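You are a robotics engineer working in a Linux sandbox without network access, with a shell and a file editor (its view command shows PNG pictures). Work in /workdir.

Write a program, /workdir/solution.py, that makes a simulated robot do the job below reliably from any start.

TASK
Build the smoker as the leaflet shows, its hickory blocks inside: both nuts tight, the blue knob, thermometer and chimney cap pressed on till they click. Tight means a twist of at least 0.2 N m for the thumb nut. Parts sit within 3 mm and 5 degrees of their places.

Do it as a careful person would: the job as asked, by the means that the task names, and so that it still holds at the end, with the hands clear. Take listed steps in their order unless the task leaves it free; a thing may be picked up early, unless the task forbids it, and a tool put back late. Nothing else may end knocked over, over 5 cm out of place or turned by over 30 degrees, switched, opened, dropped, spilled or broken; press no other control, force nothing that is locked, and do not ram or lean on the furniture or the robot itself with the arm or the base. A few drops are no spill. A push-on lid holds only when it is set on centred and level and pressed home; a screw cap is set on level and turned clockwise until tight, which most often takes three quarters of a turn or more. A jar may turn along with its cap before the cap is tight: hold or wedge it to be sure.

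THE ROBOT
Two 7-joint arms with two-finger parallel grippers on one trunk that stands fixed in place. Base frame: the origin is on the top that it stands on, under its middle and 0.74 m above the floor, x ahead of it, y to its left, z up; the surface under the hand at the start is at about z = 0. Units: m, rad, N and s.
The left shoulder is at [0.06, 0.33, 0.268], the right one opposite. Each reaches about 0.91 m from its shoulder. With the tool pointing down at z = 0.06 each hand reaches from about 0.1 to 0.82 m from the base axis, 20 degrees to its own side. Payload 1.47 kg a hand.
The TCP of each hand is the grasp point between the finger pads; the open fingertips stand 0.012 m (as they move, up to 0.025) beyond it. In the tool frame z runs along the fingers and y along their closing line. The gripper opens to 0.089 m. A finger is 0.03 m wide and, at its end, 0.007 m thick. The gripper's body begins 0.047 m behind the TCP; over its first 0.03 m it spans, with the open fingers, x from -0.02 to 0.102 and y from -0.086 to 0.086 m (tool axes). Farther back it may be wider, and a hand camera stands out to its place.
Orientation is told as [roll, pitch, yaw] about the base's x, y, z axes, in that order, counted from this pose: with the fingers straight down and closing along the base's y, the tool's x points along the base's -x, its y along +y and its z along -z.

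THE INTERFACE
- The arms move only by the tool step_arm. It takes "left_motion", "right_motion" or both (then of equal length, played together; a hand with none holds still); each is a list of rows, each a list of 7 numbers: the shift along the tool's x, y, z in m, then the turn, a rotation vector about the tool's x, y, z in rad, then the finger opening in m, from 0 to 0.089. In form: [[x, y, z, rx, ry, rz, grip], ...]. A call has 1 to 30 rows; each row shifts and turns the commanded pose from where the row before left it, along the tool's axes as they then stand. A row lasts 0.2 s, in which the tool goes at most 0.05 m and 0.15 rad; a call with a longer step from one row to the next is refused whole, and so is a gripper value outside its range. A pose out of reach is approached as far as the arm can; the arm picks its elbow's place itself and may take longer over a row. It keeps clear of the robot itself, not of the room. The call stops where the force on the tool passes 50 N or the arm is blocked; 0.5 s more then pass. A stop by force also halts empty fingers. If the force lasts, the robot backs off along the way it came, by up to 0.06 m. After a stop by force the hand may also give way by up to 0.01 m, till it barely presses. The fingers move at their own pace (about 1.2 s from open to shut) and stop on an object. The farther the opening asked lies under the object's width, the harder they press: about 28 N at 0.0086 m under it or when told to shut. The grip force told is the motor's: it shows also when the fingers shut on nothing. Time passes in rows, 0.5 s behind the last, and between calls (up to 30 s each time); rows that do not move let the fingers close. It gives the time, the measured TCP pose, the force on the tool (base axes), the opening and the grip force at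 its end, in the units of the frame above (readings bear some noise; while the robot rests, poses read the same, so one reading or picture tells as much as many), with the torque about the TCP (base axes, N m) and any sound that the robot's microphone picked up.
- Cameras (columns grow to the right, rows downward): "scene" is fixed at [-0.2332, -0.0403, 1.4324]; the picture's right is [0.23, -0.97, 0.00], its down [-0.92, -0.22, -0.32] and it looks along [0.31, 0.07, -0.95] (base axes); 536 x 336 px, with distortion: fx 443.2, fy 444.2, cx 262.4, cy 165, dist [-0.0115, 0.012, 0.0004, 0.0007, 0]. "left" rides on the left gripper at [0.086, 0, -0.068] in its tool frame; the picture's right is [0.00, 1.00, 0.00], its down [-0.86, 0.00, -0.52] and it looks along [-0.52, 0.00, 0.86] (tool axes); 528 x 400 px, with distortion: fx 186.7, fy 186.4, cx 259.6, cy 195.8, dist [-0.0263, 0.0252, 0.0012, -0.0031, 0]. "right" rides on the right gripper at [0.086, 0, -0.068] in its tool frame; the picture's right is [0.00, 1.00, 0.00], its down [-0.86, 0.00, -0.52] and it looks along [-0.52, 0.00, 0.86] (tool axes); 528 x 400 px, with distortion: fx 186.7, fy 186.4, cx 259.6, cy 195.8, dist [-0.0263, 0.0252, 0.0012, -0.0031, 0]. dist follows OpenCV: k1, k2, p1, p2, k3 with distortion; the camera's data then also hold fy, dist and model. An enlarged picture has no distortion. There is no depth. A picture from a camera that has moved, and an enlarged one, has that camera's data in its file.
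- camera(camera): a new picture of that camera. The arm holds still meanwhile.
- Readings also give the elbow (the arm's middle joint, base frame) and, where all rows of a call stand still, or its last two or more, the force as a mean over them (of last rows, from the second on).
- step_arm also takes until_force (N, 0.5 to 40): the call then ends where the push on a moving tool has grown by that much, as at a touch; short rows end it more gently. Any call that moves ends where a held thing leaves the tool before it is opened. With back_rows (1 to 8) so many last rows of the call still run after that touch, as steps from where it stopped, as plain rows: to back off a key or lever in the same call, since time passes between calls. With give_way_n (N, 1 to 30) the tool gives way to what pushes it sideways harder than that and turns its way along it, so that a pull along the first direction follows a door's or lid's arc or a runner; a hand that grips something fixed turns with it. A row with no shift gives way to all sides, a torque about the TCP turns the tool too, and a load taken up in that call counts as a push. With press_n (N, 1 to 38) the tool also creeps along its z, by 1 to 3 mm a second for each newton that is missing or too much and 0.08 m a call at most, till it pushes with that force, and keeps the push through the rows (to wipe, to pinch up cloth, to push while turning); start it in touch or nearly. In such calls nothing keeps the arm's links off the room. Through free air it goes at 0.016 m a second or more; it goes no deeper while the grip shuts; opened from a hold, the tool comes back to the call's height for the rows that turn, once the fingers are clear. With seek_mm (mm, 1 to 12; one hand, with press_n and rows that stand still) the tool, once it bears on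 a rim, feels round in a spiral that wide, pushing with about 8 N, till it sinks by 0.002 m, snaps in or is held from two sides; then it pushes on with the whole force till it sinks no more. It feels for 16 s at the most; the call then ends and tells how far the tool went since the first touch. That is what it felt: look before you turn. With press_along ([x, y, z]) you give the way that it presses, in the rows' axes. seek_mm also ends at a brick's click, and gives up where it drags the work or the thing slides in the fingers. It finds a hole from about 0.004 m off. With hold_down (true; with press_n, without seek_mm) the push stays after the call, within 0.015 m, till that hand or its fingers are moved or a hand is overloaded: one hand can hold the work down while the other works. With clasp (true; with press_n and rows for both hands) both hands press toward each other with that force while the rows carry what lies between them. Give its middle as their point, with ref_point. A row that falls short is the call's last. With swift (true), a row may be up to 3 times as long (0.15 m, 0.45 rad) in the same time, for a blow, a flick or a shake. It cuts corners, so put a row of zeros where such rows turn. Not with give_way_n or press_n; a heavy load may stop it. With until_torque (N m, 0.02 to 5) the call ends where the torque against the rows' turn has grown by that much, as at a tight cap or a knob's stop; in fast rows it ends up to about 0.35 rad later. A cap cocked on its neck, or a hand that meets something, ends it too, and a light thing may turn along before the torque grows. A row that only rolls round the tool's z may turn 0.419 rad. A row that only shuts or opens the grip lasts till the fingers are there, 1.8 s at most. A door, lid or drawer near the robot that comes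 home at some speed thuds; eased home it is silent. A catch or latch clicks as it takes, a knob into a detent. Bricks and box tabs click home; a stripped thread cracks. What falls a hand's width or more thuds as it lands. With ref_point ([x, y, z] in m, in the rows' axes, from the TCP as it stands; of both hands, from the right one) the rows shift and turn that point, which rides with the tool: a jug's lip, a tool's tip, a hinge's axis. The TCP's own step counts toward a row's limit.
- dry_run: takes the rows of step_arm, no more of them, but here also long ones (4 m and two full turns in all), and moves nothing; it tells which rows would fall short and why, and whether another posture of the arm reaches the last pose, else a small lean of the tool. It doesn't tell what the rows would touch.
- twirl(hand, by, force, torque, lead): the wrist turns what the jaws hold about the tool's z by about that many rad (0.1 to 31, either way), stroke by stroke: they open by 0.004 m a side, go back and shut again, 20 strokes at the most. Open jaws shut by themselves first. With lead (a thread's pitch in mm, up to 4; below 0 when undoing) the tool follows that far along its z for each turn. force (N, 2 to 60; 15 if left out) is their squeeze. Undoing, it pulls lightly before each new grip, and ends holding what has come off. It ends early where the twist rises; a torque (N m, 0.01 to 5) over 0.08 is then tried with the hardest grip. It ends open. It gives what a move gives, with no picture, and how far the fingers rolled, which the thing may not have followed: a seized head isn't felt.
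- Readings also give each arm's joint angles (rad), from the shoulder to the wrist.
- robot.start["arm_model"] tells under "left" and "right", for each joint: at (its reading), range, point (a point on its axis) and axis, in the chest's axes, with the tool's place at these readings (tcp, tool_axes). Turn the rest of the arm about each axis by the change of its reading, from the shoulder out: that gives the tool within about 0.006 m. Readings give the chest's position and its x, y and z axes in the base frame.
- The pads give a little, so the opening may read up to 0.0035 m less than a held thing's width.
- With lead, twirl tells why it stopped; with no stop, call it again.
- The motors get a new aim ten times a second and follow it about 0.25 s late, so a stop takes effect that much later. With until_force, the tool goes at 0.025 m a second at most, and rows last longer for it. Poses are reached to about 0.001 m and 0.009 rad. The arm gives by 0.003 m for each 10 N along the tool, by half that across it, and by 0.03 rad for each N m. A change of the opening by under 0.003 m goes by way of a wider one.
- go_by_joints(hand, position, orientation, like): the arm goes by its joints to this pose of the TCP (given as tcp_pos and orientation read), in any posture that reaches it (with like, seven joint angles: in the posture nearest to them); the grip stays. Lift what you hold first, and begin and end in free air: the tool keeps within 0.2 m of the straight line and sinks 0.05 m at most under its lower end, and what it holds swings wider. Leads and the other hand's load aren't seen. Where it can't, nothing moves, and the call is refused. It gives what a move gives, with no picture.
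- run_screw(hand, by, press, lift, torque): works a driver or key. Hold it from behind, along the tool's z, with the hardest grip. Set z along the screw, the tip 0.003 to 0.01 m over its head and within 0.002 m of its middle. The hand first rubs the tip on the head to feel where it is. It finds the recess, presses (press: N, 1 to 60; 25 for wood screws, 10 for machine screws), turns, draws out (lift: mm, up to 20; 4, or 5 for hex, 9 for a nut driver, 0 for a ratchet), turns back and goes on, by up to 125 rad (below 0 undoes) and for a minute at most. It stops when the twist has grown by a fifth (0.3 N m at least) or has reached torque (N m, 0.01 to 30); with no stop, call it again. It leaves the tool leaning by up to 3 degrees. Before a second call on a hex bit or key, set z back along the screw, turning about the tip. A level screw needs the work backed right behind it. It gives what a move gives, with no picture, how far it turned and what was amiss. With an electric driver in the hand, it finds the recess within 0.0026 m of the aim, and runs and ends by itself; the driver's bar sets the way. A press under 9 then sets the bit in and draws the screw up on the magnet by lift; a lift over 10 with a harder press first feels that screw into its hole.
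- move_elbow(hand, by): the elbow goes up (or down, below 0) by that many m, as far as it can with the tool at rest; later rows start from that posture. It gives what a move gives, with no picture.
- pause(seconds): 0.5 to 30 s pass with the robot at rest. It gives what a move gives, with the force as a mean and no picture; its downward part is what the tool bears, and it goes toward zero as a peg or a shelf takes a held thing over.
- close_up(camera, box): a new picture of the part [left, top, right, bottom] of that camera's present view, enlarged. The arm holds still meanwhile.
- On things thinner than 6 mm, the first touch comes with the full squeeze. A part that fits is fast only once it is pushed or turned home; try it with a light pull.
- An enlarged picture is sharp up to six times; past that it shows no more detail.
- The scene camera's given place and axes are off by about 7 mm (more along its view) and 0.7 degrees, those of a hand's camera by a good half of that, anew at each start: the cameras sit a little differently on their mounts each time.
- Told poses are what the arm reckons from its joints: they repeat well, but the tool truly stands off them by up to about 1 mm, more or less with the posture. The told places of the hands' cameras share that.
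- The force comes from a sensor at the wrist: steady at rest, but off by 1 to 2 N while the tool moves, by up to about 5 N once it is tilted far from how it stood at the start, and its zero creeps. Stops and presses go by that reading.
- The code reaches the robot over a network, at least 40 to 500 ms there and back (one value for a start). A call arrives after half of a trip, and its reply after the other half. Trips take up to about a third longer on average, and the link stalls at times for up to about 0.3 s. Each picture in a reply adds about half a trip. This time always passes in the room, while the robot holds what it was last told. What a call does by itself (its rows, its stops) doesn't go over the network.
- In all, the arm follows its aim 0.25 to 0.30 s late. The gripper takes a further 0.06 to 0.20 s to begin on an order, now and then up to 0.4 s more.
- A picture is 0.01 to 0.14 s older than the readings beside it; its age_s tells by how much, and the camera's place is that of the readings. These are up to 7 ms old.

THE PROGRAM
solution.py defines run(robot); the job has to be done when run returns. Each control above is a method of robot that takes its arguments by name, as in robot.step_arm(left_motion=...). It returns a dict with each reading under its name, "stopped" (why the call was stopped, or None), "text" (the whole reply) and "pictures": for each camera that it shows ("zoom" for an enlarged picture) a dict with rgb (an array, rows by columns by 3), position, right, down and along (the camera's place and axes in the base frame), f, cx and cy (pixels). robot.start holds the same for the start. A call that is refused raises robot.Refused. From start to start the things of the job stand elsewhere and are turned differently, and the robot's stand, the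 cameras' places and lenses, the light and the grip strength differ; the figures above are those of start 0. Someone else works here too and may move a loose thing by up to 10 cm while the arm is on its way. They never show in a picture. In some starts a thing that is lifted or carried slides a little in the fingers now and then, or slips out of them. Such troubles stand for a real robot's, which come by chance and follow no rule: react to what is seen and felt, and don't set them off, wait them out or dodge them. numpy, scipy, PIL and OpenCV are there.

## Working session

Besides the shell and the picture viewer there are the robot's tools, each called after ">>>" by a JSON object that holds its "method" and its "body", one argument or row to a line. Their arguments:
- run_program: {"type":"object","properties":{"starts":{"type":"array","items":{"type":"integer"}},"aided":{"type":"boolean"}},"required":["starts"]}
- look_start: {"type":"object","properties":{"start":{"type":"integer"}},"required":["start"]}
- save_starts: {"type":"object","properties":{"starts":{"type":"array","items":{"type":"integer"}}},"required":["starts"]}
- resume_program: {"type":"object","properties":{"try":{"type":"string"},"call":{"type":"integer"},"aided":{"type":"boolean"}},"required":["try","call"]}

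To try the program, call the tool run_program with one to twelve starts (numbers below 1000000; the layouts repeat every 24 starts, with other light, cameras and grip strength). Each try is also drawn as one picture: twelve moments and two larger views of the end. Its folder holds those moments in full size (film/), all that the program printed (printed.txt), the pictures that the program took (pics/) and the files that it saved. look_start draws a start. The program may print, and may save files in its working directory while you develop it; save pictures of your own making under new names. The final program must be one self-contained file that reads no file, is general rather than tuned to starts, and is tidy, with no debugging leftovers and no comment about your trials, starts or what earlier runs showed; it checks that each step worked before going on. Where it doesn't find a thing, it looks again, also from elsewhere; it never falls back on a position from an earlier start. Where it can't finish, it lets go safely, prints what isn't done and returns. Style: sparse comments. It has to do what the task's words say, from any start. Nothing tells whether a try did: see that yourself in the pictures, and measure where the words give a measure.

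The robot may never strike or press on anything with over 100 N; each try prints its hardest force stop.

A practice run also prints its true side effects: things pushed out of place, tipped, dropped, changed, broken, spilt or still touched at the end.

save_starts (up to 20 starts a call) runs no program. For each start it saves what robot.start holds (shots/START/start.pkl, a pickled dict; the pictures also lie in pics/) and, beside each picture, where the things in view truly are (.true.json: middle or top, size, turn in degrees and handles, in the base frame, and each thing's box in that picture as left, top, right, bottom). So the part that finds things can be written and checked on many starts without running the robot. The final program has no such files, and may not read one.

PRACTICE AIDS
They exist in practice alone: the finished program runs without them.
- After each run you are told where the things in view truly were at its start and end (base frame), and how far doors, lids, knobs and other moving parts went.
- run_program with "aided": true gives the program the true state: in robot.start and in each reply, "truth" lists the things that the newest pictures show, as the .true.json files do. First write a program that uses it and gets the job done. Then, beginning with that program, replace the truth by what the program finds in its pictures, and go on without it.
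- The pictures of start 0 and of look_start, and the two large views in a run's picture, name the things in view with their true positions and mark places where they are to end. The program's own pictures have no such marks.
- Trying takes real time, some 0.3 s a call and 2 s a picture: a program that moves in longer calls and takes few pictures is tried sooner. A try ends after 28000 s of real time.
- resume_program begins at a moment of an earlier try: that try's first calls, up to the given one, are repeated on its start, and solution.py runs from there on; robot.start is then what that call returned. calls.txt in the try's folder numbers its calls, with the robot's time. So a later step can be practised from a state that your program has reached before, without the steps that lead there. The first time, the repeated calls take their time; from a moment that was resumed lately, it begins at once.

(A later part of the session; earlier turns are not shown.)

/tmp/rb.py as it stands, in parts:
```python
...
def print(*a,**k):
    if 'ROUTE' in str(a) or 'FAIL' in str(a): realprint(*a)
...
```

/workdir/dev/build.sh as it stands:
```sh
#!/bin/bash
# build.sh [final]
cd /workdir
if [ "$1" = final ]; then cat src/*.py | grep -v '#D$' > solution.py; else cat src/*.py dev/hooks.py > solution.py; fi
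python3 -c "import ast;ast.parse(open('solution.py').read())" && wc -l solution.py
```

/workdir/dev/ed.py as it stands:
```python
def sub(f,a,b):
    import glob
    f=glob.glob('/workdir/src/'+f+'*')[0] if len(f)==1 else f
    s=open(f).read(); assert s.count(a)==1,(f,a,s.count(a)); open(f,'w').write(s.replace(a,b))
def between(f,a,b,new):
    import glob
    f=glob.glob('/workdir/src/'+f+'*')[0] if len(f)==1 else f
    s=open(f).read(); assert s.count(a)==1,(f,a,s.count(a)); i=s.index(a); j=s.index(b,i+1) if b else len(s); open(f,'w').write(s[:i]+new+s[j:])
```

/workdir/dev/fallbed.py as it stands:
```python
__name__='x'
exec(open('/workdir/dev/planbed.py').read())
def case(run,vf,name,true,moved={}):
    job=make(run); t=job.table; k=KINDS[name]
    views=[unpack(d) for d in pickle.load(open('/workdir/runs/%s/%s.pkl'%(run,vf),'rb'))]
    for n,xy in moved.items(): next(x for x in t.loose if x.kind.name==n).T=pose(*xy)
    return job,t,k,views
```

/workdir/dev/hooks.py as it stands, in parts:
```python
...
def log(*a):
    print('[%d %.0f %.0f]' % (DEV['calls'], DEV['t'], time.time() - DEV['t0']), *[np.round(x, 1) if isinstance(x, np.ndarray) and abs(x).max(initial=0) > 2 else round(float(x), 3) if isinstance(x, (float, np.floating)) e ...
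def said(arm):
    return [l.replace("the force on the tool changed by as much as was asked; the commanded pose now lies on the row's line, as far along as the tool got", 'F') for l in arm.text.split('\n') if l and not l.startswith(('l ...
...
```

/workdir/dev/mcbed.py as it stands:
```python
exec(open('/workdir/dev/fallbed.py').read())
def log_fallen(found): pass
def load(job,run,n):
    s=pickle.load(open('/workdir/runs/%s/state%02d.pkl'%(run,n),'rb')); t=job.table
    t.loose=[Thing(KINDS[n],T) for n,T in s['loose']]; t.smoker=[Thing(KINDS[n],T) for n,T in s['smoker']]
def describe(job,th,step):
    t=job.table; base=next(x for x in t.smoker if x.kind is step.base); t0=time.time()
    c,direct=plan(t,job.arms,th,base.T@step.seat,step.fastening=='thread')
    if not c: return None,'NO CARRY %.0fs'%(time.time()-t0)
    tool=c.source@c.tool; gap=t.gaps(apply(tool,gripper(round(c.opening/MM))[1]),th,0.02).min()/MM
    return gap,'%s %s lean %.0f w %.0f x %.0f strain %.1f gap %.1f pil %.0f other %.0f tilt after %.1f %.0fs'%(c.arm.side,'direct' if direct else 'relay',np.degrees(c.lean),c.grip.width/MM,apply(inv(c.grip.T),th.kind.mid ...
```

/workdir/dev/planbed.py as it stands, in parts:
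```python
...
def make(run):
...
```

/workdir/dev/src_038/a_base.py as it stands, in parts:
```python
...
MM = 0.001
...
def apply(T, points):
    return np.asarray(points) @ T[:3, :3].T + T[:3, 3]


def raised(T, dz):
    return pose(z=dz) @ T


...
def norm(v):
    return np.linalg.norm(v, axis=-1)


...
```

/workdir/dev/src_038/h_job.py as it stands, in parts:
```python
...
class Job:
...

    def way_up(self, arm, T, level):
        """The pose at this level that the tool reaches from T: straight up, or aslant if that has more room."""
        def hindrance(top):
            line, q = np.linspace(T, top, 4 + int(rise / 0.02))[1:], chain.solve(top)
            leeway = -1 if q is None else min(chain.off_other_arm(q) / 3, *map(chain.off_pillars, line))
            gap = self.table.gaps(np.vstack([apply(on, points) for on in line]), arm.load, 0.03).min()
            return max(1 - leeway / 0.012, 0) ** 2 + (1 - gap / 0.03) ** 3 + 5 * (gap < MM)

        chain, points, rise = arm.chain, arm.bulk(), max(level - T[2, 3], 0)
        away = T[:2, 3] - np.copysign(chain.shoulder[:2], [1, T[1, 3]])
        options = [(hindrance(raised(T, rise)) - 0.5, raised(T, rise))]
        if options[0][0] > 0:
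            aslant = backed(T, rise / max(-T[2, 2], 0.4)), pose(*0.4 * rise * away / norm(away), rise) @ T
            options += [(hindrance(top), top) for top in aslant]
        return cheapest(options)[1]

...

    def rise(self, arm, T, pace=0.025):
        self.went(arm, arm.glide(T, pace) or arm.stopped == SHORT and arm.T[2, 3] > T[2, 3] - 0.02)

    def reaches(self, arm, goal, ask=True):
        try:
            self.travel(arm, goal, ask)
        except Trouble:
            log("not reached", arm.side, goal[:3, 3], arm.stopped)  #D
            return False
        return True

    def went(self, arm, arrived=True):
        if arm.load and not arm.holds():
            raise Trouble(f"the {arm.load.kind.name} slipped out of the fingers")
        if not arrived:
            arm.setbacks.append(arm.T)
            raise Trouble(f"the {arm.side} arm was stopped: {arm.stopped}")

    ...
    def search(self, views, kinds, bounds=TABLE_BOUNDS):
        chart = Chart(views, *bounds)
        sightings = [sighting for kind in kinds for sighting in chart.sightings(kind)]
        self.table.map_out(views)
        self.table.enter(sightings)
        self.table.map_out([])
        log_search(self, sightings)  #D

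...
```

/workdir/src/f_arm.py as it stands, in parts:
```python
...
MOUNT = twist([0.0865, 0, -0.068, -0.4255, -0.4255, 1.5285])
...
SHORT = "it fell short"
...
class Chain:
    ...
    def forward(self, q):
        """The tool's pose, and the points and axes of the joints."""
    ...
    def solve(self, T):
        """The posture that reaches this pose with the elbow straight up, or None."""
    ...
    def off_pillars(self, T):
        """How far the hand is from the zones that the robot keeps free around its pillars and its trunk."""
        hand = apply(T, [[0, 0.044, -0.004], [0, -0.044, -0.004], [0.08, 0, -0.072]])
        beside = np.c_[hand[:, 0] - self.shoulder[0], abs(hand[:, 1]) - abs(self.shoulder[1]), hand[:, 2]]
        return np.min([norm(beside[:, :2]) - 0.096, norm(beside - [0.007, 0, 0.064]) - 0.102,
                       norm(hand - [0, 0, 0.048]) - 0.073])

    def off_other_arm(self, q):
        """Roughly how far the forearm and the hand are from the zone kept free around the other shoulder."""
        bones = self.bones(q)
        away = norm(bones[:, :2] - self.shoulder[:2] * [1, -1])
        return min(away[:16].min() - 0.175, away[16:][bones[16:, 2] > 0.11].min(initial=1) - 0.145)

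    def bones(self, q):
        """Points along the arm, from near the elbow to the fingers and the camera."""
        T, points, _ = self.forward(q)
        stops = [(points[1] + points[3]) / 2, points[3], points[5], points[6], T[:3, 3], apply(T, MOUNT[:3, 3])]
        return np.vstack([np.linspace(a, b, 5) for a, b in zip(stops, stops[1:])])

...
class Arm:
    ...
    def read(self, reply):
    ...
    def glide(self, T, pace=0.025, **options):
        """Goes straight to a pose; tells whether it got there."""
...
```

```bash
cd /workdir && cat > /tmp/t6.py <<'E'
exec(open('/workdir/dev/mcbed.py').read())
job=make('039_start205'); t=job.table; load(job,'039_start205',12); c=job.arms[0].chain
q=np.array([1.36,0.07,0.06,2.21,0.16,0.73,2.37]); T=c.forward(q)[0]; print(T[:3,3],apply(T,MOUNT[:3,3]),c.off_other_arm(q),c.off_pillars(T)); b=c.bones(q); print(np.c_[b[[5,9,14,16,17,19,24]],norm(b[:,:2]-[.06,.33])[[5,9,14,16,17,19,24]],norm(b[:,:2])[[5,9,14,16,17,19,24]]]/MM)
d=pickle.load(open('runs/039_start205/fit078_load_spacer.pkl','rb')); T=d['arms'][0][1]
for h in (0,.05,.09,.13,.18):
    q=c.solve(raised(T,h)); print(h,c.off_other_arm(q),c.off_pillars(raised(T,h)),apply(raised(T,h),MOUNT[:3,3]),q.round(2))
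E
python3 /tmp/t6.py; grep -B4 -A3 "not reached" runs/039_start211/log.txt | cut -c1-200
```

```text
[0.12 0.16 0.16] [0.16 0.07 0.21] 0.030930296350487746 0.0819662711965354
[[  72.14 -258.18  556.63  588.3   268.06]
 [ 118.17   48.78  392.5   287.17  127.84]
 [ 129.81  136.27  306.41  205.93  188.2 ]
 [ 126.5   141.93  269.54  199.48  190.13]
 [ 123.19  147.6   232.67  193.04  192.26]
 [ 116.57  158.93  158.93  180.18  197.1 ]
 [ 163.99   74.19  210.66  276.14  179.99]]
0 0.020259257877028036 0.06340509653148647 [0.16 0.08 0.08] [1.45 0.36 0.   2.25 0.27 0.4  2.26]
0.05 0.020257641053582437 0.062418664932408705 [0.16 0.08 0.13] [1.44 0.24 0.   2.24 0.21 0.53 2.31]
0.09 0.020259098724189295 0.07063101357533055 [0.16 0.08 0.17] [1.44 0.16 0.   2.22 0.18 0.63 2.34]
0.13 0.020257896158462102 0.07063101357533055 [0.16 0.08 0.21] [1.43 0.09 0.   2.17 0.16 0.74 2.37]
0.18 0.0202576277843724 0.07063101357533055 [0.16 0.08 0.26] [1.43 0.02 0.   2.1  0.14 0.88 2.39]
[293 474 1137]   fit067_measure_lid [-0.3 -0.1 -0.5 -2.1 -1.6  0.3] sup 0.641 col 0.019
[293 474 1137] STEP 11
[293 474 1144] PLAN spacer [0.082, 0.121] right lean 0 w 0.018 direct 1.05 2.185
[293 474 1146] make way left 0.209 0.227 [0.41 0.33 0.32]
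[296 486 1157] not reached right [0.08 0.12 0.1 ] it fell short
[296 486 1157] TROUBLE the right hand did not get to the spacer [] [ 85.9  84.7 191. ]
[296 486 1167] PLAN spacer [0.082, 0.121] left lean -10 w 0.018 direct 0.661 2.227
[296 486 1167] make way right 0.012 0.27 [ 0.46 -0.33  0.32]
```

```bash
cd /workdir && cat > /tmp/t7.py <<'E'
import glob,re,numpy as np
rows=[]
for f in glob.glob('runs/03[01259]_*/log.txt'):
    L=open(f).read().split('\n'); idx=[i for i,l in enumerate(L) if ' PLAN ' in l]+[len(L)]
    for i,j in zip(idx,idx[1:]):
        m=re.search(r'PLAN (.*) \[(.*), (.*)\] (\w+) lean (\S+)',L[i]); x,y=float(m[2]),float(m[3]); s=1 if m[4]=='left' else -1
        bad=[l for l in L[i:j] if 'TROUBLE' in l and re.search('fell short|did not get|cannot take|no way',l)]
        d=np.hypot(x-.06,abs(y)-.33)
        rows.append((s*y<0,d,bool(bad),x,y,m[1],m[5],f[5:17]))
for other in (True,False):
  for a,b in ((0,.15),(.15,.2),(.2,.23),(.23,.27),(.27,.35),(.35,1)):
    r=[x for x in rows if x[0]==other and a<=x[1]<b]; print(other,a,b,len(r),sum(x[2] for x in r),[(x[3],x[4]) for x in r if x[2]][:8])
E
python3 /tmp/t7.py
```

```text
True 0 0.15 6 2 [(0.152, 0.303), (0.153, 0.303)]
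True 0.15 0.2 76 1 [(0.109, 0.171)]
True 0.2 0.23 64 9 [(0.173, 0.147), (0.169, 0.16), (0.169, 0.16), (0.169, 0.16), (0.082, 0.121), (0.082, 0.121), (0.107, 0.135), (0.07, -0.122)]
True 0.23 0.27 68 0 []
True 0.27 0.35 114 0 []
True 0.35 1 208 0 []
False 0 0.15 85 2 [(0.152, 0.303), (0.151, 0.303)]
False 0.15 0.2 50 0 []
False 0.2 0.23 32 0 []
False 0.23 0.27 17 0 []
False 0.27 0.35 99 3 [(0.334, -0.117), (0.334, -0.117), (0.334, -0.116)]
False 0.35 1 369 1 [(0.596, 0.03)]
```

```bash
cd /workdir && cat > /tmp/e8.py <<'E'
exec(open('dev/ed.py').read())
sub('h','def way_up(self, arm, T, level):','def way_up(self, arm, T, level, barred=False):')
sub('h','hindrance(raised(T, rise)) - 0.5,','hindrance(raised(T, rise)) - 0.5 + 2 * barred,')
between('h','    def rise(self, arm, T, pace=0.025):','    def reaches(','''    def rise(self, arm, T, pace=0.025):
        def too_low():
            return arm.stopped == SHORT and arm.T[2, 3] < T[2, 3] - 0.02

        arm.glide(T, pace)
        if too_low():
            log("barred", arm.T[:3, 3] / MM, said(arm))  #D
            arm.glide(self.way_up(arm, arm.aim, T[2, 3], barred=True), pace)
        self.went(arm, arm.stopped in (None, SHORT) and not too_low())

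''')
E
python3 /tmp/e8.py; grep -n "self.stopped" src/f_arm.py | head -4; dev/build.sh; echo "{'state':'/workdir/runs/039_start205/state12.pkl','stop':13}" > dev/opt.txt
```

```text
124:        self.stopped, self.text = reply["stopped"], reply["text"]
154:        if not self.stopped and norm(self.T[:3, 3] - T[:3, 3]) > 5 * MM + 0.5 * MM * options.get("until_force", 0):
155:            self.stopped = SHORT
156:        if self.stopped:
1988 solution.py
```

>>> {"method": "resume_program", "body": {
  "try": "039_start205",
  "call": 333
}}

```text
start 205: the program ran to its end; ended at 813 s after 60 calls; force stops 0; side effects: none; picture: runs/040_start205/film.png
truly, at the start (base frame, m): smoker firebox middle [0.27, 0.028, 0.024], turned -93.0 degrees; wood pan middle [0.422, -0.055, 0.009], turned -104.0 degrees; hickory block middle [0.117, -0.165, 0.014], turned 73.0 degrees; hickory block middle [0.082, -0.085, 0.014], turned 139.0 degrees; hickory block middle [0.304, -0.25, 0.014], turned 16.0 degrees; hickory block middle [0.279, -0.174, 0.014], turned 130.0 degrees; smoker body middle [0.56, -0.338, 0.035], turned -2.0 degrees; drip pan middle [0.512, -0.047, 0.015], turned -93.0 degrees; half grate middle [0.425, 0.412, 0.012], turned 40.0 degrees; half grate middle [0.486, 0.194, 0.012], turned -175.0 degrees; smoker lid middle [0.245, 0.363, 0.033], turned 4.0 degrees; handle spacer middle [0.172, 0.147, 0.01], turned -176.0 degrees; handle spacer middle [0.109, 0.171, 0.01], turned 9.0 degrees; wooden handle bar middle [0.163, -0.253, 0.006], turned 158.0 degrees; chimney pipe middle [0.444, 0.085, 0.028], turned 114.0 degrees; thumb nut middle [0.298, 0.16, 0.008], turned 113.0 degrees
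truly, at the end (base frame, m): smoker firebox middle [0.27, 0.028, 0.024], turned -93.0 degrees; wood pan middle [0.292, 0.027, 0.023], turned -93.0 degrees; smoker body middle [0.291, 0.027, 0.075], turned 87.0 degrees; drip pan middle [0.291, 0.027, 0.073], turned -93.0 degrees; half grate middle [0.29, -0.016, 0.102], turned 87.0 degrees; half grate middle [0.294, 0.068, 0.102], turned -93.0 degrees; smoker lid middle [0.29, 0.028, 0.136], turned -93.0 degrees; handle spacer middle [0.292, 0.063, 0.132], turned 152.0 degrees; handle spacer middle [0.288, -0.007, 0.132], turned 7.0 degrees; wooden handle bar middle [0.163, -0.253, 0.006], turned 158.0 degrees; chimney pipe middle [0.444, 0.085, 0.028], turned 114.0 degrees; thumb nut middle [0.298, 0.16, 0.008], turned 113.0 degrees; thumb nut middle [0.241, 0.254, 0.008], turned 65.0 degrees; chimney cap middle [0.258, -0.105, 0.015], turned -172.0 degrees; dial thermometer middle [0.381, -0.171, 0.01], turned -94.0 degrees; air knob middle [0.204, 0.031, 0.03], turned 170.0 degrees
the right arm was stopped: it fell short
```

```bash
cd /workdir && cut -c1-400 runs/040_start205/log.txt | head -24; echo "{}" > dev/opt.txt
```

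```text
[334 0 803] STEP 12
[334 0 808] PLAN spacer [0.109, 0.171] right lean -10 w 0.018 direct 1.71 2.229
[339 693 827]   fit001_measure_spacer [0.61 0.3  0.   0.   0.   0.  ] sup 0.853 col 0.034
[343 699 833] gripped 16.7 [-0.7  0.9 -0.7]
[344 699 835]   fit002_load_spacer [-0.35 -0.25 -0.06 -0.   -0.   -0.  ] sup 0.903 y 0.108
[346 705 846] barred [111.  167.4 116. ] []
[347 706 848] TROUBLE the right arm was stopped: it fell short [] [111.1 167.6 117.4]
[350 714 859] make way right 0.044 0.27 [ 0.46 -0.33  0.32]
[351 717 864] barred [115.2 160.  157. ] []
[359 730 884] search nut 1.70 nut 1.68 | rest  | missing ['spacer']
[359 730 895] fallen 1.66 (109 171 10) 0 | 0.73 (109 172 9) 90 | 0.69 (224 61 130) 90 | 0.55 (225 59 109) 90 | 0.54 (225 83 130) 90 | 0.54 (225 74 130) 90
[370 760 930] CLOSE close004_spacer [109.3 170.9  10.5] tilt 0.946 sup 0.744 hue 0.261 3 [(1, 66), (1, 66), (90, -7), (86, -3), (90, -5), (94, -4)]
[370 760 939] PLAN spacer [0.109, 0.171] left lean -20 w 0.018 direct 0.508 2.28
[375 776 957]   fit005_measure_spacer [ 0.45 -0.09  0.    0.    0.    0.  ] sup 0.868 col 0.105
[379 783 964] gripped 18.0 [0.6 0.1 0.2]
[380 783 966]   fit006_load_spacer [ 0.56 -0.31  0.2   0.   -0.    0.  ] sup 0.889 y -0.22
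[384 790 981]   fit007_load_spacer [ 0.1 -0.  -0.  -0.  -4.3  0. ] sup 0.857 y -0.22
[385 790 984]   fit008_smoker_lid [-0.1  1.5  0.   0.   0.   7.4] sup 0.653 0.676 [  293.4    26.8 -1607. ]
[387 796 993] touch 5 [-0.5  0.2 46.2  1.9 -0.  -3.1] [ 0.4  0.4 -0.3] ['stopped in row 12 (left hand): F']
[388 796 994]   fit009_load_spacer [  0.8  -0.    0.   -0.1 -45.1   0. ] sup 0.877 y -0.22
[389 808 1026] seek [ 1.6  2.1 -0.7  1.8 11.  15.9] [ 0.4 -0.1  0.9] ['the left tool went since the first touch: [-0.0028, 0.0021, -0.0011]', 'stopped in row 5 (left hand): it sank and bears again, or is held from two sides; the commanded pose is now the measured one']
[390 810 1029] touch 5 [ 0.07  0.01 -0.67 -0.01 -2.    1.  ] [0.4 0.3 0.6] ['stopped in row 2 (left hand): F']
[393 813 1033]   fit010_measure_spacer [ 1.98 -0.01  0.    0.    0.    0.  ] sup 0.846 col 3.409
[393 813 1033] STEP 13
```

```bash
cd /workdir && dev/build.sh final && python3 dev/undef.py; grep -n "log(\|OPT\|open(\|#D\|truth" solution.py | head; wc solution.py; diff solution.py dev/final_038.py
```

```text
1842 solution.py
unused {'run'}
attrs never read set()
attrs never set {'CELL', 'LOW', 'HIGH'}
long lines []
425:        self.tone = cv2.GaussianBlur(np.log(self.rgb + np.float32(DARK)) @ mix.T, (0, 0), 0.6)
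 1842 11371 91166 solution.py
904a905
>         self.force = np.array(reply[self.side + "_contact_force"])
1141c1142
<         self.arm, self.grip, self.tool = arm, grip, grip.tool(lean)
---
>         self.arm, self.grip, self.lean, self.tool = arm, grip, lean, grip.tool(lean)
1301c1302
<     def way_up(self, arm, T, level, barred=False):
---
>     def way_up(self, arm, T, level):
1311c1312
<         options = [(hindrance(raised(T, rise)) - 0.5 + 2 * barred, raised(T, rise))]
---
>         options = [(hindrance(raised(T, rise)) - 0.5, raised(T, rise))]
1383,1389c1384
<         def too_low():
<             return arm.stopped == SHORT and arm.T[2, 3] < T[2, 3] - 0.02
< 
<         arm.glide(T, pace)
<         if too_low():
<             arm.glide(self.way_up(arm, arm.aim, T[2, 3], barred=True), pace)
<         self.went(arm, arm.stopped in (None, SHORT) and not too_low())
---
>         self.went(arm, arm.glide(T, pace) or arm.stopped == SHORT and arm.T[2, 3] > T[2, 3] - 0.02)
```

>>> {"method": "run_program", "body": {
  "starts": [212,213,214,215,216,217,218,219,220,221,222,223]
}}

```text
start 212: the program ran to its end; ended at 1234 s after 552 calls; force stops 0; side effects: none; picture: runs/041_start212/film.png
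truly, at the start (base frame, m): smoker firebox middle [0.247, -0.012, 0.024], turned -97.0 degrees; wood pan middle [0.408, -0.114, 0.009], turned -93.0 degrees; hickory block middle [0.311, -0.233, 0.014], turned -47.0 degrees; smoker body middle [0.534, -0.339, 0.035], turned 174.0 degrees; drip pan middle [0.513, -0.125, 0.015], turned -90.0 degrees; half grate middle [0.411, 0.357, 0.012], turned 46.0 degrees; half grate middle [0.468, 0.225, 0.012], turned -77.0 degrees; smoker lid middle [0.27, 0.27, 0.033], turned -90.0 degrees; handle spacer middle [0.147, 0.192, 0.01], turned 88.0 degrees; wooden handle bar middle [0.391, -0.26, 0.006], turned -68.0 degrees; chimney pipe middle [0.48, 0.131, 0.028], turned -122.0 degrees; thumb nut middle [0.487, 0.064, 0.008], turned -173.0 degrees; thumb nut middle [0.274, 0.128, 0.008], turned 49.0 degrees; chimney cap middle [0.425, 0.003, 0.015], turned -97.0 degrees; dial thermometer middle [0.266, -0.16, 0.01], turned -42.0 degrees; air knob middle [0.21, -0.346, 0.01], turned 54.0 degrees
truly, at the end (base frame, m): smoker firebox middle [0.247, -0.012, 0.024], turned -97.0 degrees; smoker body middle [0.268, -0.014, 0.075], turned -97.0 degrees; drip pan middle [0.269, -0.015, 0.073], turned -97.0 degrees; half grate middle [0.264, -0.056, 0.102], turned 82.0 degrees; half grate middle [0.274, 0.028, 0.102], turned -97.0 degrees; smoker lid middle [0.268, -0.014, 0.136], turned -97.0 degrees; handle spacer middle [0.272, 0.021, 0.132], turned -58.0 degrees; handle spacer middle [0.263, -0.049, 0.132], turned -150.0 degrees; wooden handle bar middle [0.268, -0.015, 0.148], turned -97.0 degrees; chimney pipe middle [0.295, -0.083, 0.15], turned -148.0 degrees; thumb nut middle [0.263, -0.049, 0.161], turned 143.0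 degrees; thumb nut middle [0.272, 0.021, 0.161], turned 37.0 degrees; chimney cap middle [0.295, -0.083, 0.185], turned -89.0 degrees; dial thermometer middle [0.239, 0.05, 0.132], turned -156.0 degrees; air knob middle [0.182, -0.004, 0.03], turned -148.0 degrees; white twine spool middle [0.38, 0.472, 0.02], turned -90.0 degrees
the block slipped out of the fingers
the left hand did not get to the block
the nut slipped out of the fingers
The smoker is built.

start 213: the program ran to its end; ended at 1180 s after 528 calls; force stops 0; side effects: none; picture: runs/041_start213/film.png
truly, at the start (base frame, m): smoker firebox middle [0.294, 0.34, 0.024], turned -92.0 degrees; wood pan middle [0.426, 0.232, 0.009], turned -89.0 degrees; hickory block middle [0.264, -0.02, 0.014], turned 24.0 degrees; hickory block middle [0.299, 0.099, 0.014], turned -117.0 degrees; hickory block middle [0.556, 0.048, 0.014], turned -57.0 degrees; hickory block middle [0.302, 0.179, 0.014], turned 78.0 degrees; smoker body middle [0.445, 0.038, 0.035], turned -86.0 degrees; drip pan middle [0.513, 0.225, 0.015], turned -90.0 degrees; half grate middle [0.423, 0.711, 0.012], turned -124.0 degrees; half grate middle [0.431, 0.553, 0.012], turned -97.0 degrees; smoker lid middle [0.175, 0.602, 0.033], turned 163.0 degrees; handle spacer middle [0.157, 0.249, 0.01], turned 111.0 degrees; handle spacer middle [0.537, 0.429, 0.01], turned 159.0 degrees; wooden handle bar middle [0.068, 0.099, 0.006], turned -125.0 degrees; thumb nut middle [0.228, 0.469, 0.008], turned -76.0 degrees; thumb nut middle [0.322, 0.503, 0.008], turned 28.0 degrees
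truly, at the end (base frame, m): smoker firebox middle [0.294, 0.34, 0.024], turned -92.0 degrees; wood pan middle [0.316, 0.34, 0.023], turned -93.0 degrees; hickory block middle [0.317, 0.354, 0.032], turned -93.0 degrees; hickory block middle [0.314, 0.295, 0.032], turned -92.0 degrees; hickory block middle [0.319, 0.385, 0.032], turned 87.0 degrees; smoker body middle [0.315, 0.34, 0.075], turned -92.0 degrees; drip pan middle [0.316, 0.34, 0.073], turned 87.0 degrees; half grate middle [0.315, 0.298, 0.102], turned -93.0 degrees; half grate middle [0.318, 0.382, 0.102], turned -93.0 degrees; smoker lid middle [0.315, 0.34, 0.136], turned -92.0 degrees; handle spacer middle [0.317, 0.375, 0.132], turned -178.0 degrees; handle spacer middle [0.315, 0.305, 0.132], turned -11.0 degrees; wooden handle bar middle [0.316, 0.34, 0.148], turned -92.0 degrees; chimney pipe middle [0.349, 0.276, 0.15], turned 40.0 degrees; thumb nut middle [0.314, 0.305, 0.161], turned 91.0 degrees; thumb nut middle [0.317, 0.375, 0.161], turned 44.0 degrees
the fingers missed the block
The smoker is built.

start 214: the program ran to its end; ended at 1323 s after 563 calls; force stops 0; side effects: none; picture: runs/041_start214/film.png
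truly, at the start (base frame, m): smoker firebox middle [0.286, 0.017, 0.024], turned -93.0 degrees; wood pan middle [0.425, -0.082, 0.009], turned -92.0 degrees; hickory block middle [0.13, -0.017, 0.014], turned 139.0 degrees; hickory block middle [0.299, -0.141, 0.014], turned 159.0 degrees; hickory block middle [0.1, -0.187, 0.014], turned -129.0 degrees; hickory block middle [0.33, 0.18, 0.014], turned -3.0 degrees; smoker body middle [0.431, -0.274, 0.035], turned -78.0 degrees; drip pan middle [0.513, -0.075, 0.015], turned -90.0 degrees; half grate middle [0.459, 0.412, 0.012], turned 169.0 degrees; half grate middle [0.455, 0.253, 0.012], turned 48.0 degrees; smoker lid middle [0.262, 0.325, 0.033], turned -90.0 degrees; handle spacer middle [0.261, 0.177, 0.01], turned 160.0 degrees; handle spacer middle [0.091, 0.18, 0.01], turned 35.0 degrees; wooden handle bar middle [0.191, -0.217, 0.006], turned 22.0 degrees; chimney pipe middle [0.444, 0.126, 0.028], turned 41.0 degrees; thumb nut middle [0.16, 0.046, 0.008], turned -152.0 degrees
truly, at the end (base frame, m): smoker firebox middle [0.286, 0.017, 0.024], turned -93.0 degrees; wood pan middle [0.307, 0.017, 0.023], turned -92.0 degrees; hickory block middle [0.308, 0.032, 0.032], turned -92.0 degrees; smoker body middle [0.307, 0.016, 0.075], turned -93.0 degrees; drip pan middle [0.307, 0.016, 0.073], turned -93.0 degrees; half grate middle [0.305, -0.027, 0.102], turned -93.0 degrees; half grate middle [0.31, 0.057, 0.102], turned 87.0 degrees; smoker lid middle [0.306, 0.016, 0.136], turned -93.0 degrees; handle spacer middle [0.309, 0.05, 0.132], turned 126.0 degrees; handle spacer middle [0.305, -0.019, 0.132], turned 64.0 degrees; wooden handle bar middle [0.306, 0.015, 0.148], turned -93.0 degrees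; chimney pipe middle [0.34, -0.051, 0.15], turned 25.0 degrees; thumb nut middle [0.308, 0.051, 0.161], turned -169.0 degrees; thumb nut middle [0.305, -0.019, 0.161], turned -69.0 degrees; chimney cap middle [0.34, -0.051, 0.185], turned -177.0 degrees; dial thermometer middle [0.273, 0.077, 0.132], turned 43.0 degrees
the block does not go into its place
The smoker is built.

start 215: the program ran to its end; ended at 1472 s after 595 calls; force stops 0; side effects: none; picture: runs/041_start215/film.png
truly, at the start (base frame, m): smoker firebox middle [0.238, 0.175, 0.024], turned -90.0 degrees; wood pan middle [0.38, 0.08, 0.009], turned -92.0 degrees; hickory block middle [0.278, 0.353, 0.014], turned 51.0 degrees; hickory block middle [0.495, -0.094, 0.014], turned 63.0 degrees; hickory block middle [0.23, 0.036, 0.014], turned 154.0 degrees; hickory block middle [0.131, 0.015, 0.014], turned 56.0 degrees; smoker body middle [0.316, -0.118, 0.035], turned 104.0 degrees; drip pan middle [0.465, 0.059, 0.015], turned -87.0 degrees; half grate middle [0.255, 0.505, 0.012], turned -2.0 degrees; half grate middle [0.375, 0.4, 0.012], turned -90.0 degrees; smoker lid middle [0.057, 0.485, 0.033], turned 13.0 degrees; handle spacer middle [0.376, 0.283, 0.01], turned 14.0 degrees; handle spacer middle [0.419, 0.493, 0.01], turned 87.0 degrees; wooden handle bar middle [0.079, -0.166, 0.006], turned 155.0 degrees; chimney pipe middle [0.365, 0.218, 0.028], turned -48.0 degrees; thumb nut middle [0.367, 0.505, 0.008], turned 90.0 degrees
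truly, at the end (base frame, m): smoker firebox middle [0.238, 0.175, 0.024], turned -90.0 degrees; wood pan middle [0.261, 0.175, 0.023], turned -90.0 degrees; hickory block middle [0.26, 0.19, 0.032], turned -90.0 degrees; hickory block middle [0.26, 0.128, 0.032], turned 90.0 degrees; smoker body middle [0.26, 0.176, 0.075], turned 90.0 degrees; drip pan middle [0.26, 0.175, 0.073], turned -90.0 degrees; half grate middle [0.261, 0.134, 0.102], turned -90.0 degrees; half grate middle [0.261, 0.218, 0.102], turned -90.0 degrees; smoker lid middle [0.261, 0.176, 0.136], turned -90.0 degrees; handle spacer middle [0.261, 0.211, 0.132], turned -95.0 degrees; handle spacer middle [0.261, 0.141, 0.132], turned 24.0 degrees; wooden handle bar middle [0.261, 0.176, 0.148], turned -90.0 degrees; chimney pipe middle [0.297, 0.113, 0.15], turned -92.0 degrees; thumb nut middle [0.261, 0.141, 0.161], turned -49.0 degrees; thumb nut middle [0.261, 0.211, 0.161], turned 131.0 degrees; chimney cap middle [0.297, 0.113, 0.185], turned 94.0 degrees
the fingers missed the knob
the drip pan slipped out of the fingers
the grate slipped out of the fingers
The smoker is built.

start 216: the program ran to its end; ended at 1164 s after 501 calls; force stops 0; side effects: none; picture: runs/041_start216/film.png
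truly, at the start (base frame, m): smoker firebox middle [0.288, 0.025, 0.024], turned -90.0 degrees; wood pan middle [0.419, -0.104, 0.009], turned -94.0 degrees; hickory block middle [0.281, 0.172, 0.014], turned 176.0 degrees; hickory block middle [0.24, -0.163, 0.014], turned -173.0 degrees; hickory block middle [0.468, 0.096, 0.014], turned -44.0 degrees; smoker body middle [0.355, -0.289, 0.035], turned 12.0 degrees; drip pan middle [0.513, -0.075, 0.015], turned -90.0 degrees; half grate middle [0.437, 0.366, 0.012], turned -178.0 degrees; half grate middle [0.463, 0.228, 0.012], turned -38.0 degrees; smoker lid middle [0.282, 0.332, 0.033], turned -97.0 degrees; wooden handle bar middle [0.623, -0.21, 0.006], turned 131.0 degrees; chimney pipe middle [0.419, 0.013, 0.028], turned -25.0 degrees; thumb nut middle [0.544, 0.339, 0.008], turned -179.0 degrees; thumb nut middle [0.556, 0.398, 0.008], turned -68.0 degrees; chimney cap middle [0.153, -0.128, 0.015], turned -90.0 degrees; white twine spool middle [0.38, 0.522, 0.02], turned -90.0 degrees
truly, at the end (base frame, m): smoker firebox middle [0.288, 0.025, 0.024], turned -90.0 degrees; wood pan middle [0.31, 0.024, 0.023], turned -90.0 degrees; hickory block middle [0.311, 0.07, 0.032], turned -90.0 degrees; hickory block middle [0.31, 0.038, 0.032], turned -90.0 degrees; smoker body middle [0.31, 0.025, 0.075], turned -89.0 degrees; drip pan middle [0.309, 0.026, 0.073], turned -90.0 degrees; half grate middle [0.311, -0.017, 0.102], turned -90.0 degrees; half grate middle [0.31, 0.068, 0.102], turned -90.0 degrees; smoker lid middle [0.31, 0.024, 0.136], turned -89.0 degrees; handle spacer middle [0.31, -0.011, 0.132], turned 64.0 degrees; wooden handle bar middle [0.31, 0.025, 0.148], turned -90.0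 degrees; chimney pipe middle [0.346, -0.04, 0.15], turned -69.0 degrees; thumb nut middle [0.309, 0.059, 0.161], turned 71.0 degrees; thumb nut middle [0.31, -0.011, 0.161], turned -146.0 degrees; chimney cap middle [0.346, -0.04, 0.185], turned -74.0 degrees; dial thermometer middle [0.273, 0.084, 0.132], turned -143.0 degrees
the drip pan slipped out of the fingers
The smoker is built.

start 217: the program ran to its end; ended at 1160 s after 511 calls; force stops 0; side effects: none; picture: runs/041_start217/film.png
truly, at the start (base frame, m): smoker firebox middle [0.238, 0.175, 0.024], turned -90.0 degrees; wood pan middle [0.379, 0.098, 0.009], turned -85.0 degrees; hickory block middle [0.116, -0.053, 0.014], turned 71.0 degrees; hickory block middle [0.112, 0.016, 0.014], turned -24.0 degrees; hickory block middle [0.283, 0.008, 0.014], turned -90.0 degrees; hickory block middle [0.098, 0.157, 0.014], turned -158.0 degrees; smoker body middle [0.406, -0.136, 0.035], turned -157.0 degrees; drip pan middle [0.463, 0.083, 0.015], turned -95.0 degrees; half grate middle [0.391, 0.573, 0.012], turned 166.0 degrees; half grate middle [0.428, 0.413, 0.012], turned -84.0 degrees; smoker lid middle [0.22, 0.47, 0.033], turned -90.0 degrees; handle spacer middle [0.309, 0.542, 0.01], turned -62.0 degrees; wooden handle bar middle [0.243, -0.138, 0.006], turned -82.0 degrees; thumb nut middle [0.312, 0.315, 0.008], turned 2.0 degrees; thumb nut middle [0.435, 0.218, 0.008], turned 55.0 degrees; chimney cap middle [0.224, 0.322, 0.015], turned -102.0 degrees
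truly, at the end (base frame, m): smoker firebox middle [0.238, 0.175, 0.024], turned -90.0 degrees; wood pan middle [0.26, 0.175, 0.023], turned -90.0 degrees; smoker body middle [0.261, 0.176, 0.075], turned -90.0 degrees; drip pan middle [0.262, 0.176, 0.073], turned -90.0 degrees; half grate middle [0.262, 0.133, 0.102], turned -90.0 degrees; half grate middle [0.261, 0.218, 0.102], turned -90.0 degrees; smoker lid middle [0.26, 0.175, 0.136], turned -89.0 degrees; handle spacer middle [0.26, 0.21, 0.132], turned 8.0 degrees; handle spacer middle [0.261, 0.14, 0.132], turned -158.0 degrees; wooden handle bar middle [0.261, 0.174, 0.148], turned -89.0 degrees; chimney pipe middle [0.297, 0.111, 0.15], turned 117.0 degrees; thumb nut middle [0.261, 0.14, 0.161], turned -93.0 degrees; thumb nut middle [0.26, 0.21, 0.161], turned -30.0 degrees; chimney cap middle [0.297, 0.111, 0.185], turned 154.0 degrees; dial thermometer middle [0.224, 0.235, 0.132], turned 46.0 degrees; air knob middle [0.172, 0.175, 0.03], turned -151.0 degrees
the fingers missed the nut
The smoker is built.

start 218: the program ran to its end; ended at 1164 s after 509 calls; force stops 0; side effects: none; picture: runs/041_start218/film.png
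truly, at the start (base frame, m): smoker firebox middle [0.276, 0.104, 0.024], turned -91.0 degrees; wood pan middle [0.411, 0.046, 0.009], turned -88.0 degrees; hickory block middle [0.124, -0.187, 0.014], turned -140.0 degrees; hickory block middle [0.3, -0.222, 0.014], turned -145.0 degrees; hickory block middle [0.339, -0.111, 0.014], turned -169.0 degrees; hickory block middle [0.319, -0.028, 0.014], turned -77.0 degrees; smoker body middle [0.49, -0.196, 0.035], turned -169.0 degrees; drip pan middle [0.513, 0.024, 0.015], turned -85.0 degrees; half grate middle [0.446, 0.463, 0.012], turned -95.0 degrees; half grate middle [0.489, 0.355, 0.012], turned 93.0 degrees; smoker lid middle [0.249, 0.411, 0.033], turned -83.0 degrees; handle spacer middle [0.259, -0.039, 0.01], turned -87.0 degrees; handle spacer middle [0.374, 0.227, 0.01], turned 145.0 degrees; wooden handle bar middle [0.138, 0.047, 0.006], turned 81.0 degrees; chimney pipe middle [0.43, 0.209, 0.028], turned -32.0 degrees; thumb nut middle [0.453, 0.149, 0.008], turned 121.0 degrees
truly, at the end (base frame, m): smoker firebox middle [0.276, 0.104, 0.024], turned -91.0 degrees; wood pan middle [0.297, 0.105, 0.023], turned -91.0 degrees; hickory block middle [0.298, 0.15, 0.032], turned -92.0 degrees; smoker body middle [0.298, 0.103, 0.075], turned -91.0 degrees; drip pan middle [0.298, 0.103, 0.073], turned -91.0 degrees; half grate middle [0.297, 0.061, 0.102], turned -91.0 degrees; half grate middle [0.299, 0.144, 0.102], turned 89.0 degrees; smoker lid middle [0.297, 0.103, 0.136], turned -91.0 degrees; handle spacer middle [0.297, 0.068, 0.132], turned -68.0 degrees; handle spacer middle [0.297, 0.138, 0.132], turned 83.0 degrees; wooden handle bar middle [0.297, 0.103, 0.148], turned 90.0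 degrees; chimney pipe middle [0.333, 0.038, 0.15], turned -63.0 degrees; thumb nut middle [0.297, 0.138, 0.161], turned 124.0 degrees; thumb nut middle [0.296, 0.068, 0.161], turned 110.0 degrees; chimney cap middle [0.333, 0.038, 0.185], turned 167.0 degrees; dial thermometer middle [0.262, 0.163, 0.132], turned 34.0 degrees
the fingers missed the cap
The smoker is built.

start 219: the program ran to its end; ended at 1240 s after 522 calls; force stops 0; side effects: none; picture: runs/041_start219/film.png
truly, at the start (base frame, m): smoker firebox middle [0.226, -0.027, 0.024], turned -91.0 degrees; wood pan middle [0.376, -0.091, 0.009], turned -87.0 degrees; hickory block middle [0.329, -0.218, 0.014], turned 0.0 degrees; hickory block middle [0.184, -0.403, 0.014], turned 89.0 degrees; hickory block middle [0.266, -0.15, 0.014], turned -89.0 degrees; hickory block middle [0.213, -0.308, 0.014], turned 88.0 degrees; smoker body middle [0.418, -0.33, 0.035], turned -172.0 degrees; drip pan middle [0.462, -0.069, 0.015], turned -81.0 degrees; half grate middle [0.378, 0.288, 0.012], turned -93.0 degrees; half grate middle [0.425, 0.16, 0.012], turned -93.0 degrees; smoker lid middle [0.234, 0.278, 0.033], turned -87.0 degrees; handle spacer middle [0.508, 0.291, 0.01], turned -21.0 degrees; handle spacer middle [0.115, 0.222, 0.01], turned -101.0 degrees; wooden handle bar middle [0.008, -0.136, 0.006], turned 51.0 degrees; chimney pipe middle [0.059, 0.132, 0.028], turned 41.0 degrees; thumb nut middle [0.369, 0.077, 0.008], turned -52.0 degrees
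truly, at the end (base frame, m): smoker firebox middle [0.226, -0.027, 0.024], turned -91.0 degrees; wood pan middle [0.249, -0.028, 0.023], turned -90.0 degrees; smoker body middle [0.247, -0.027, 0.075], turned 89.0 degrees; drip pan middle [0.247, -0.026, 0.073], turned -91.0 degrees; half grate middle [0.247, -0.069, 0.102], turned -91.0 degrees; half grate middle [0.248, 0.015, 0.102], turned -91.0 degrees; smoker lid middle [0.247, -0.027, 0.136], turned -90.0 degrees; handle spacer middle [0.246, -0.062, 0.132], turned -82.0 degrees; handle spacer middle [0.247, 0.007, 0.132], turned -101.0 degrees; wooden handle bar middle [0.247, -0.028, 0.148], turned 89.0 degrees; chimney pipe middle [0.282, -0.091, 0.15], turned -4.0 degrees; thumb nut middle [0.247, 0.008, 0.161], turned -150.0 degrees; thumb nut middle [0.246, -0.062, 0.161], turned 135.0 degrees; chimney cap middle [0.282, -0.091, 0.185], turned -104.0 degrees; dial thermometer middle [0.211, 0.033, 0.132], turned -65.0 degrees; air knob middle [0.16, -0.027, 0.03], turned -160.0 degrees
the drip pan does not sit right in the fingers
The smoker is built.

start 220: the program ran to its end; ended at 1165 s after 509 calls; force stops 0; side effects: none; picture: runs/041_start220/film.png
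truly, at the start (base frame, m): smoker firebox middle [0.288, 0.125, 0.024], turned -90.0 degrees; wood pan middle [0.426, 0.02, 0.009], turned -95.0 degrees; hickory block middle [0.267, -0.089, 0.014], turned -60.0 degrees; hickory block middle [0.12, 0.163, 0.014], turned 13.0 degrees; hickory block middle [0.602, -0.06, 0.014], turned -11.0 degrees; hickory block middle [0.155, 0.05, 0.014], turned 151.0 degrees; smoker body middle [0.427, -0.167, 0.035], turned -82.0 degrees; drip pan middle [0.508, 0.035, 0.015], turned -93.0 degrees; half grate middle [0.465, 0.454, 0.012], turned -86.0 degrees; half grate middle [0.422, 0.351, 0.012], turned -89.0 degrees; smoker lid middle [0.281, 0.359, 0.033], turned -90.0 degrees; handle spacer middle [0.134, 0.237, 0.01], turned -119.0 degrees; handle spacer middle [0.179, 0.369, 0.01], turned 43.0 degrees; wooden handle bar middle [0.155, -0.218, 0.006], turned -7.0 degrees; chimney pipe middle [0.532, 0.345, 0.028], turned 21.0 degrees; thumb nut middle [0.441, 0.141, 0.008], turned 149.0 degrees
truly, at the end (base frame, m): smoker firebox middle [0.288, 0.125, 0.024], turned -90.0 degrees; wood pan middle [0.31, 0.125, 0.023], turned -90.0 degrees; hickory block middle [0.31, 0.11, 0.032], turned -91.0 degrees; hickory block middle [0.31, 0.141, 0.032], turned -90.0 degrees; hickory block middle [0.31, 0.08, 0.032], turned 90.0 degrees; hickory block middle [0.311, 0.171, 0.032], turned 90.0 degrees; smoker body middle [0.31, 0.124, 0.075], turned -90.0 degrees; drip pan middle [0.31, 0.125, 0.073], turned -90.0 degrees; half grate middle [0.311, 0.082, 0.102], turned -89.0 degrees; half grate middle [0.31, 0.167, 0.102], turned -90.0 degrees; smoker lid middle [0.309, 0.124, 0.136], turned -89.0 degrees; handle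 spacer middle [0.309, 0.159, 0.132], turned -73.0 degrees; handle spacer middle [0.31, 0.089, 0.132], turned -22.0 degrees; wooden handle bar middle [0.309, 0.125, 0.148], turned -89.0 degrees; chimney pipe middle [0.345, 0.061, 0.15], turned -158.0 degrees; thumb nut middle [0.309, 0.159, 0.161], turned -144.0 degrees
the fingers missed the block
The smoker is built.

start 221: the program ran to its end; ended at 1184 s after 472 calls; force stops 0; side effects: none; picture: runs/041_start221/film.png
truly, at the start (base frame, m): smoker firebox middle [0.296, 0.018, 0.024], turned -90.0 degrees; wood pan middle [0.44, -0.069, 0.009], turned -90.0 degrees; hickory block middle [0.262, -0.226, 0.014], turned 33.0 degrees; hickory block middle [0.358, -0.123, 0.014], turned -129.0 degrees; hickory block middle [0.264, 0.168, 0.014], turned 68.0 degrees; hickory block middle [0.13, 0.051, 0.014], turned -79.0 degrees; smoker body middle [0.552, -0.24, 0.035], turned 3.0 degrees; drip pan middle [0.513, -0.075, 0.015], turned -90.0 degrees; half grate middle [0.474, 0.413, 0.012], turned 53.0 degrees; half grate middle [0.478, 0.278, 0.012], turned 84.0 degrees; smoker lid middle [0.254, 0.356, 0.033], turned 95.0 degrees; handle spacer middle [0.226, 0.224, 0.01], turned -99.0 degrees; handle spacer middle [0.279, -0.159, 0.01], turned 98.0 degrees; wooden handle bar middle [0.258, -0.329, 0.006], turned -17.0 degrees; chimney pipe middle [0.453, 0.057, 0.028], turned 105.0 degrees; thumb nut middle [0.176, -0.036, 0.008], turned 20.0 degrees
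truly, at the end (base frame, m): smoker firebox middle [0.296, 0.018, 0.024], turned -90.0 degrees; wood pan middle [0.318, 0.017, 0.023], turned -90.0 degrees; hickory block middle [0.318, 0.061, 0.032], turned -90.0 degrees; hickory block middle [0.318, 0.032, 0.032], turned -90.0 degrees; smoker body middle [0.317, 0.018, 0.075], turned -90.0 degrees; drip pan middle [0.318, 0.018, 0.073], turned -90.0 degrees; half grate middle [0.319, -0.025, 0.102], turned 90.0 degrees; half grate middle [0.318, 0.06, 0.102], turned 90.0 degrees; smoker lid middle [0.317, 0.018, 0.136], turned -90.0 degrees; handle spacer middle [0.317, -0.017, 0.132], turned -128.0 degrees; handle spacer middle [0.317, 0.052, 0.132], turned 113.0 degrees; wooden handle bar middle [0.317, 0.017, 0.148], turned 90.0 degrees; chimney pipe middle [0.354, -0.047, 0.15], turned 91.0 degrees; thumb nut middle [0.317, 0.053, 0.161], turned -38.0 degrees; thumb nut middle [0.317, -0.017, 0.161], turned 73.0 degrees; chimney cap middle [0.354, -0.047, 0.185], turned 4.0 degrees
The smoker is built.

start 222: the program ran to its end; ended at 1276 s after 513 calls; force stops 0; side effects: none; picture: runs/041_start222/film.png
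truly, at the start (base frame, m): smoker firebox middle [0.294, 0.317, 0.024], turned -88.0 degrees; wood pan middle [0.434, 0.234, 0.009], turned -87.0 degrees; hickory block middle [0.218, 0.188, 0.014], turned -98.0 degrees; hickory block middle [0.144, 0.278, 0.014], turned 168.0 degrees; hickory block middle [0.536, 0.06, 0.014], turned 28.0 degrees; hickory block middle [0.133, 0.132, 0.014], turned 11.0 degrees; smoker body middle [0.429, 0.024, 0.035], turned -91.0 degrees; drip pan middle [0.513, 0.225, 0.015], turned -90.0 degrees; half grate middle [0.418, 0.67, 0.012], turned -92.0 degrees; half grate middle [0.394, 0.529, 0.012], turned 138.0 degrees; smoker lid middle [0.128, 0.611, 0.033], turned -170.0 degrees; handle spacer middle [0.434, 0.342, 0.01], turned -134.0 degrees; handle spacer middle [0.499, 0.605, 0.01], turned 82.0 degrees; wooden handle bar middle [0.241, 0.068, 0.006], turned -103.0 degrees; thumb nut middle [0.092, 0.218, 0.008], turned 142.0 degrees; thumb nut middle [0.523, 0.399, 0.008], turned 144.0 degrees
truly, at the end (base frame, m): smoker firebox middle [0.294, 0.317, 0.024], turned -88.0 degrees; wood pan middle [0.315, 0.319, 0.023], turned -88.0 degrees; hickory block middle [0.314, 0.364, 0.032], turned -88.0 degrees; hickory block middle [0.317, 0.273, 0.032], turned -88.0 degrees; smoker body middle [0.315, 0.319, 0.075], turned -88.0 degrees; drip pan middle [0.315, 0.319, 0.073], turned -88.0 degrees; half grate middle [0.317, 0.276, 0.102], turned -88.0 degrees; half grate middle [0.314, 0.36, 0.102], turned 92.0 degrees; smoker lid middle [0.314, 0.319, 0.136], turned -88.0 degrees; handle spacer middle [0.313, 0.353, 0.132], turned -132.0 degrees; handle spacer middle [0.315, 0.283, 0.132], turned 39.0 degrees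; wooden handle bar middle [0.314, 0.318, 0.148], turned -88.0 degrees; chimney pipe middle [0.351, 0.256, 0.15], turned -118.0 degrees; thumb nut middle [0.315, 0.284, 0.161], turned 177.0 degrees; thumb nut middle [0.313, 0.354, 0.161], turned 56.0 degrees; chimney cap middle [0.351, 0.256, 0.185], turned 104.0 degrees
The smoker is built.

start 223: the program ran to its end; ended at 1220 s after 514 calls; force stops 0; side effects: none; picture: runs/041_start223/film.png
truly, at the start (base frame, m): smoker firebox middle [0.288, 0.125, 0.024], turned -90.0 degrees; wood pan middle [0.421, 0.014, 0.009], turned -96.0 degrees; hickory block middle [0.181, -0.213, 0.014], turned 117.0 degrees; hickory block middle [0.278, -0.039, 0.014], turned 158.0 degrees; hickory block middle [0.188, -0.095, 0.014], turned 50.0 degrees; hickory block middle [0.295, 0.252, 0.014], turned -113.0 degrees; smoker body middle [0.498, -0.171, 0.035], turned 99.0 degrees; drip pan middle [0.505, 0.02, 0.015], turned -92.0 degrees; half grate middle [0.413, 0.485, 0.012], turned -89.0 degrees; half grate middle [0.431, 0.351, 0.012], turned -93.0 degrees; smoker lid middle [0.269, 0.436, 0.033], turned 93.0 degrees; handle spacer middle [0.585, 0.429, 0.01], turned -89.0 degrees; handle spacer middle [0.425, 0.138, 0.01], turned 156.0 degrees; wooden handle bar middle [0.319, -0.165, 0.006], turned 48.0 degrees; chimney pipe middle [0.478, 0.218, 0.028], turned -86.0 degrees; thumb nut middle [0.108, 0.044, 0.008], turned 60.0 degrees
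truly, at the end (base frame, m): smoker firebox middle [0.288, 0.125, 0.024], turned -90.0 degrees; wood pan middle [0.31, 0.126, 0.023], turned -90.0 degrees; hickory block middle [0.311, 0.172, 0.032], turned -90.0 degrees; smoker body middle [0.31, 0.125, 0.075], turned 90.0 degrees; drip pan middle [0.31, 0.124, 0.073], turned -90.0 degrees; half grate middle [0.311, 0.083, 0.102], turned -90.0 degrees; half grate middle [0.311, 0.167, 0.102], turned -90.0 degrees; smoker lid middle [0.31, 0.125, 0.136], turned -89.0 degrees; handle spacer middle [0.31, 0.091, 0.132], turned 160.0 degrees; handle spacer middle [0.309, 0.16, 0.132], turned 142.0 degrees; wooden handle bar middle [0.309, 0.126, 0.148], turned 90.0 degrees; chimney pipe middle [0.347, 0.062, 0.15], turned -116.0 degrees; thumb nut middle [0.31, 0.09, 0.161], turned -33.0 degrees; thumb nut middle [0.309, 0.16, 0.161], turned 65.0 degrees; chimney cap middle [0.347, 0.062, 0.185], turned 150.0 degrees; dial thermometer middle [0.273, 0.185, 0.132], turned 33.0 degrees
the drip pan slipped out of the fingers
The smoker is built.
```

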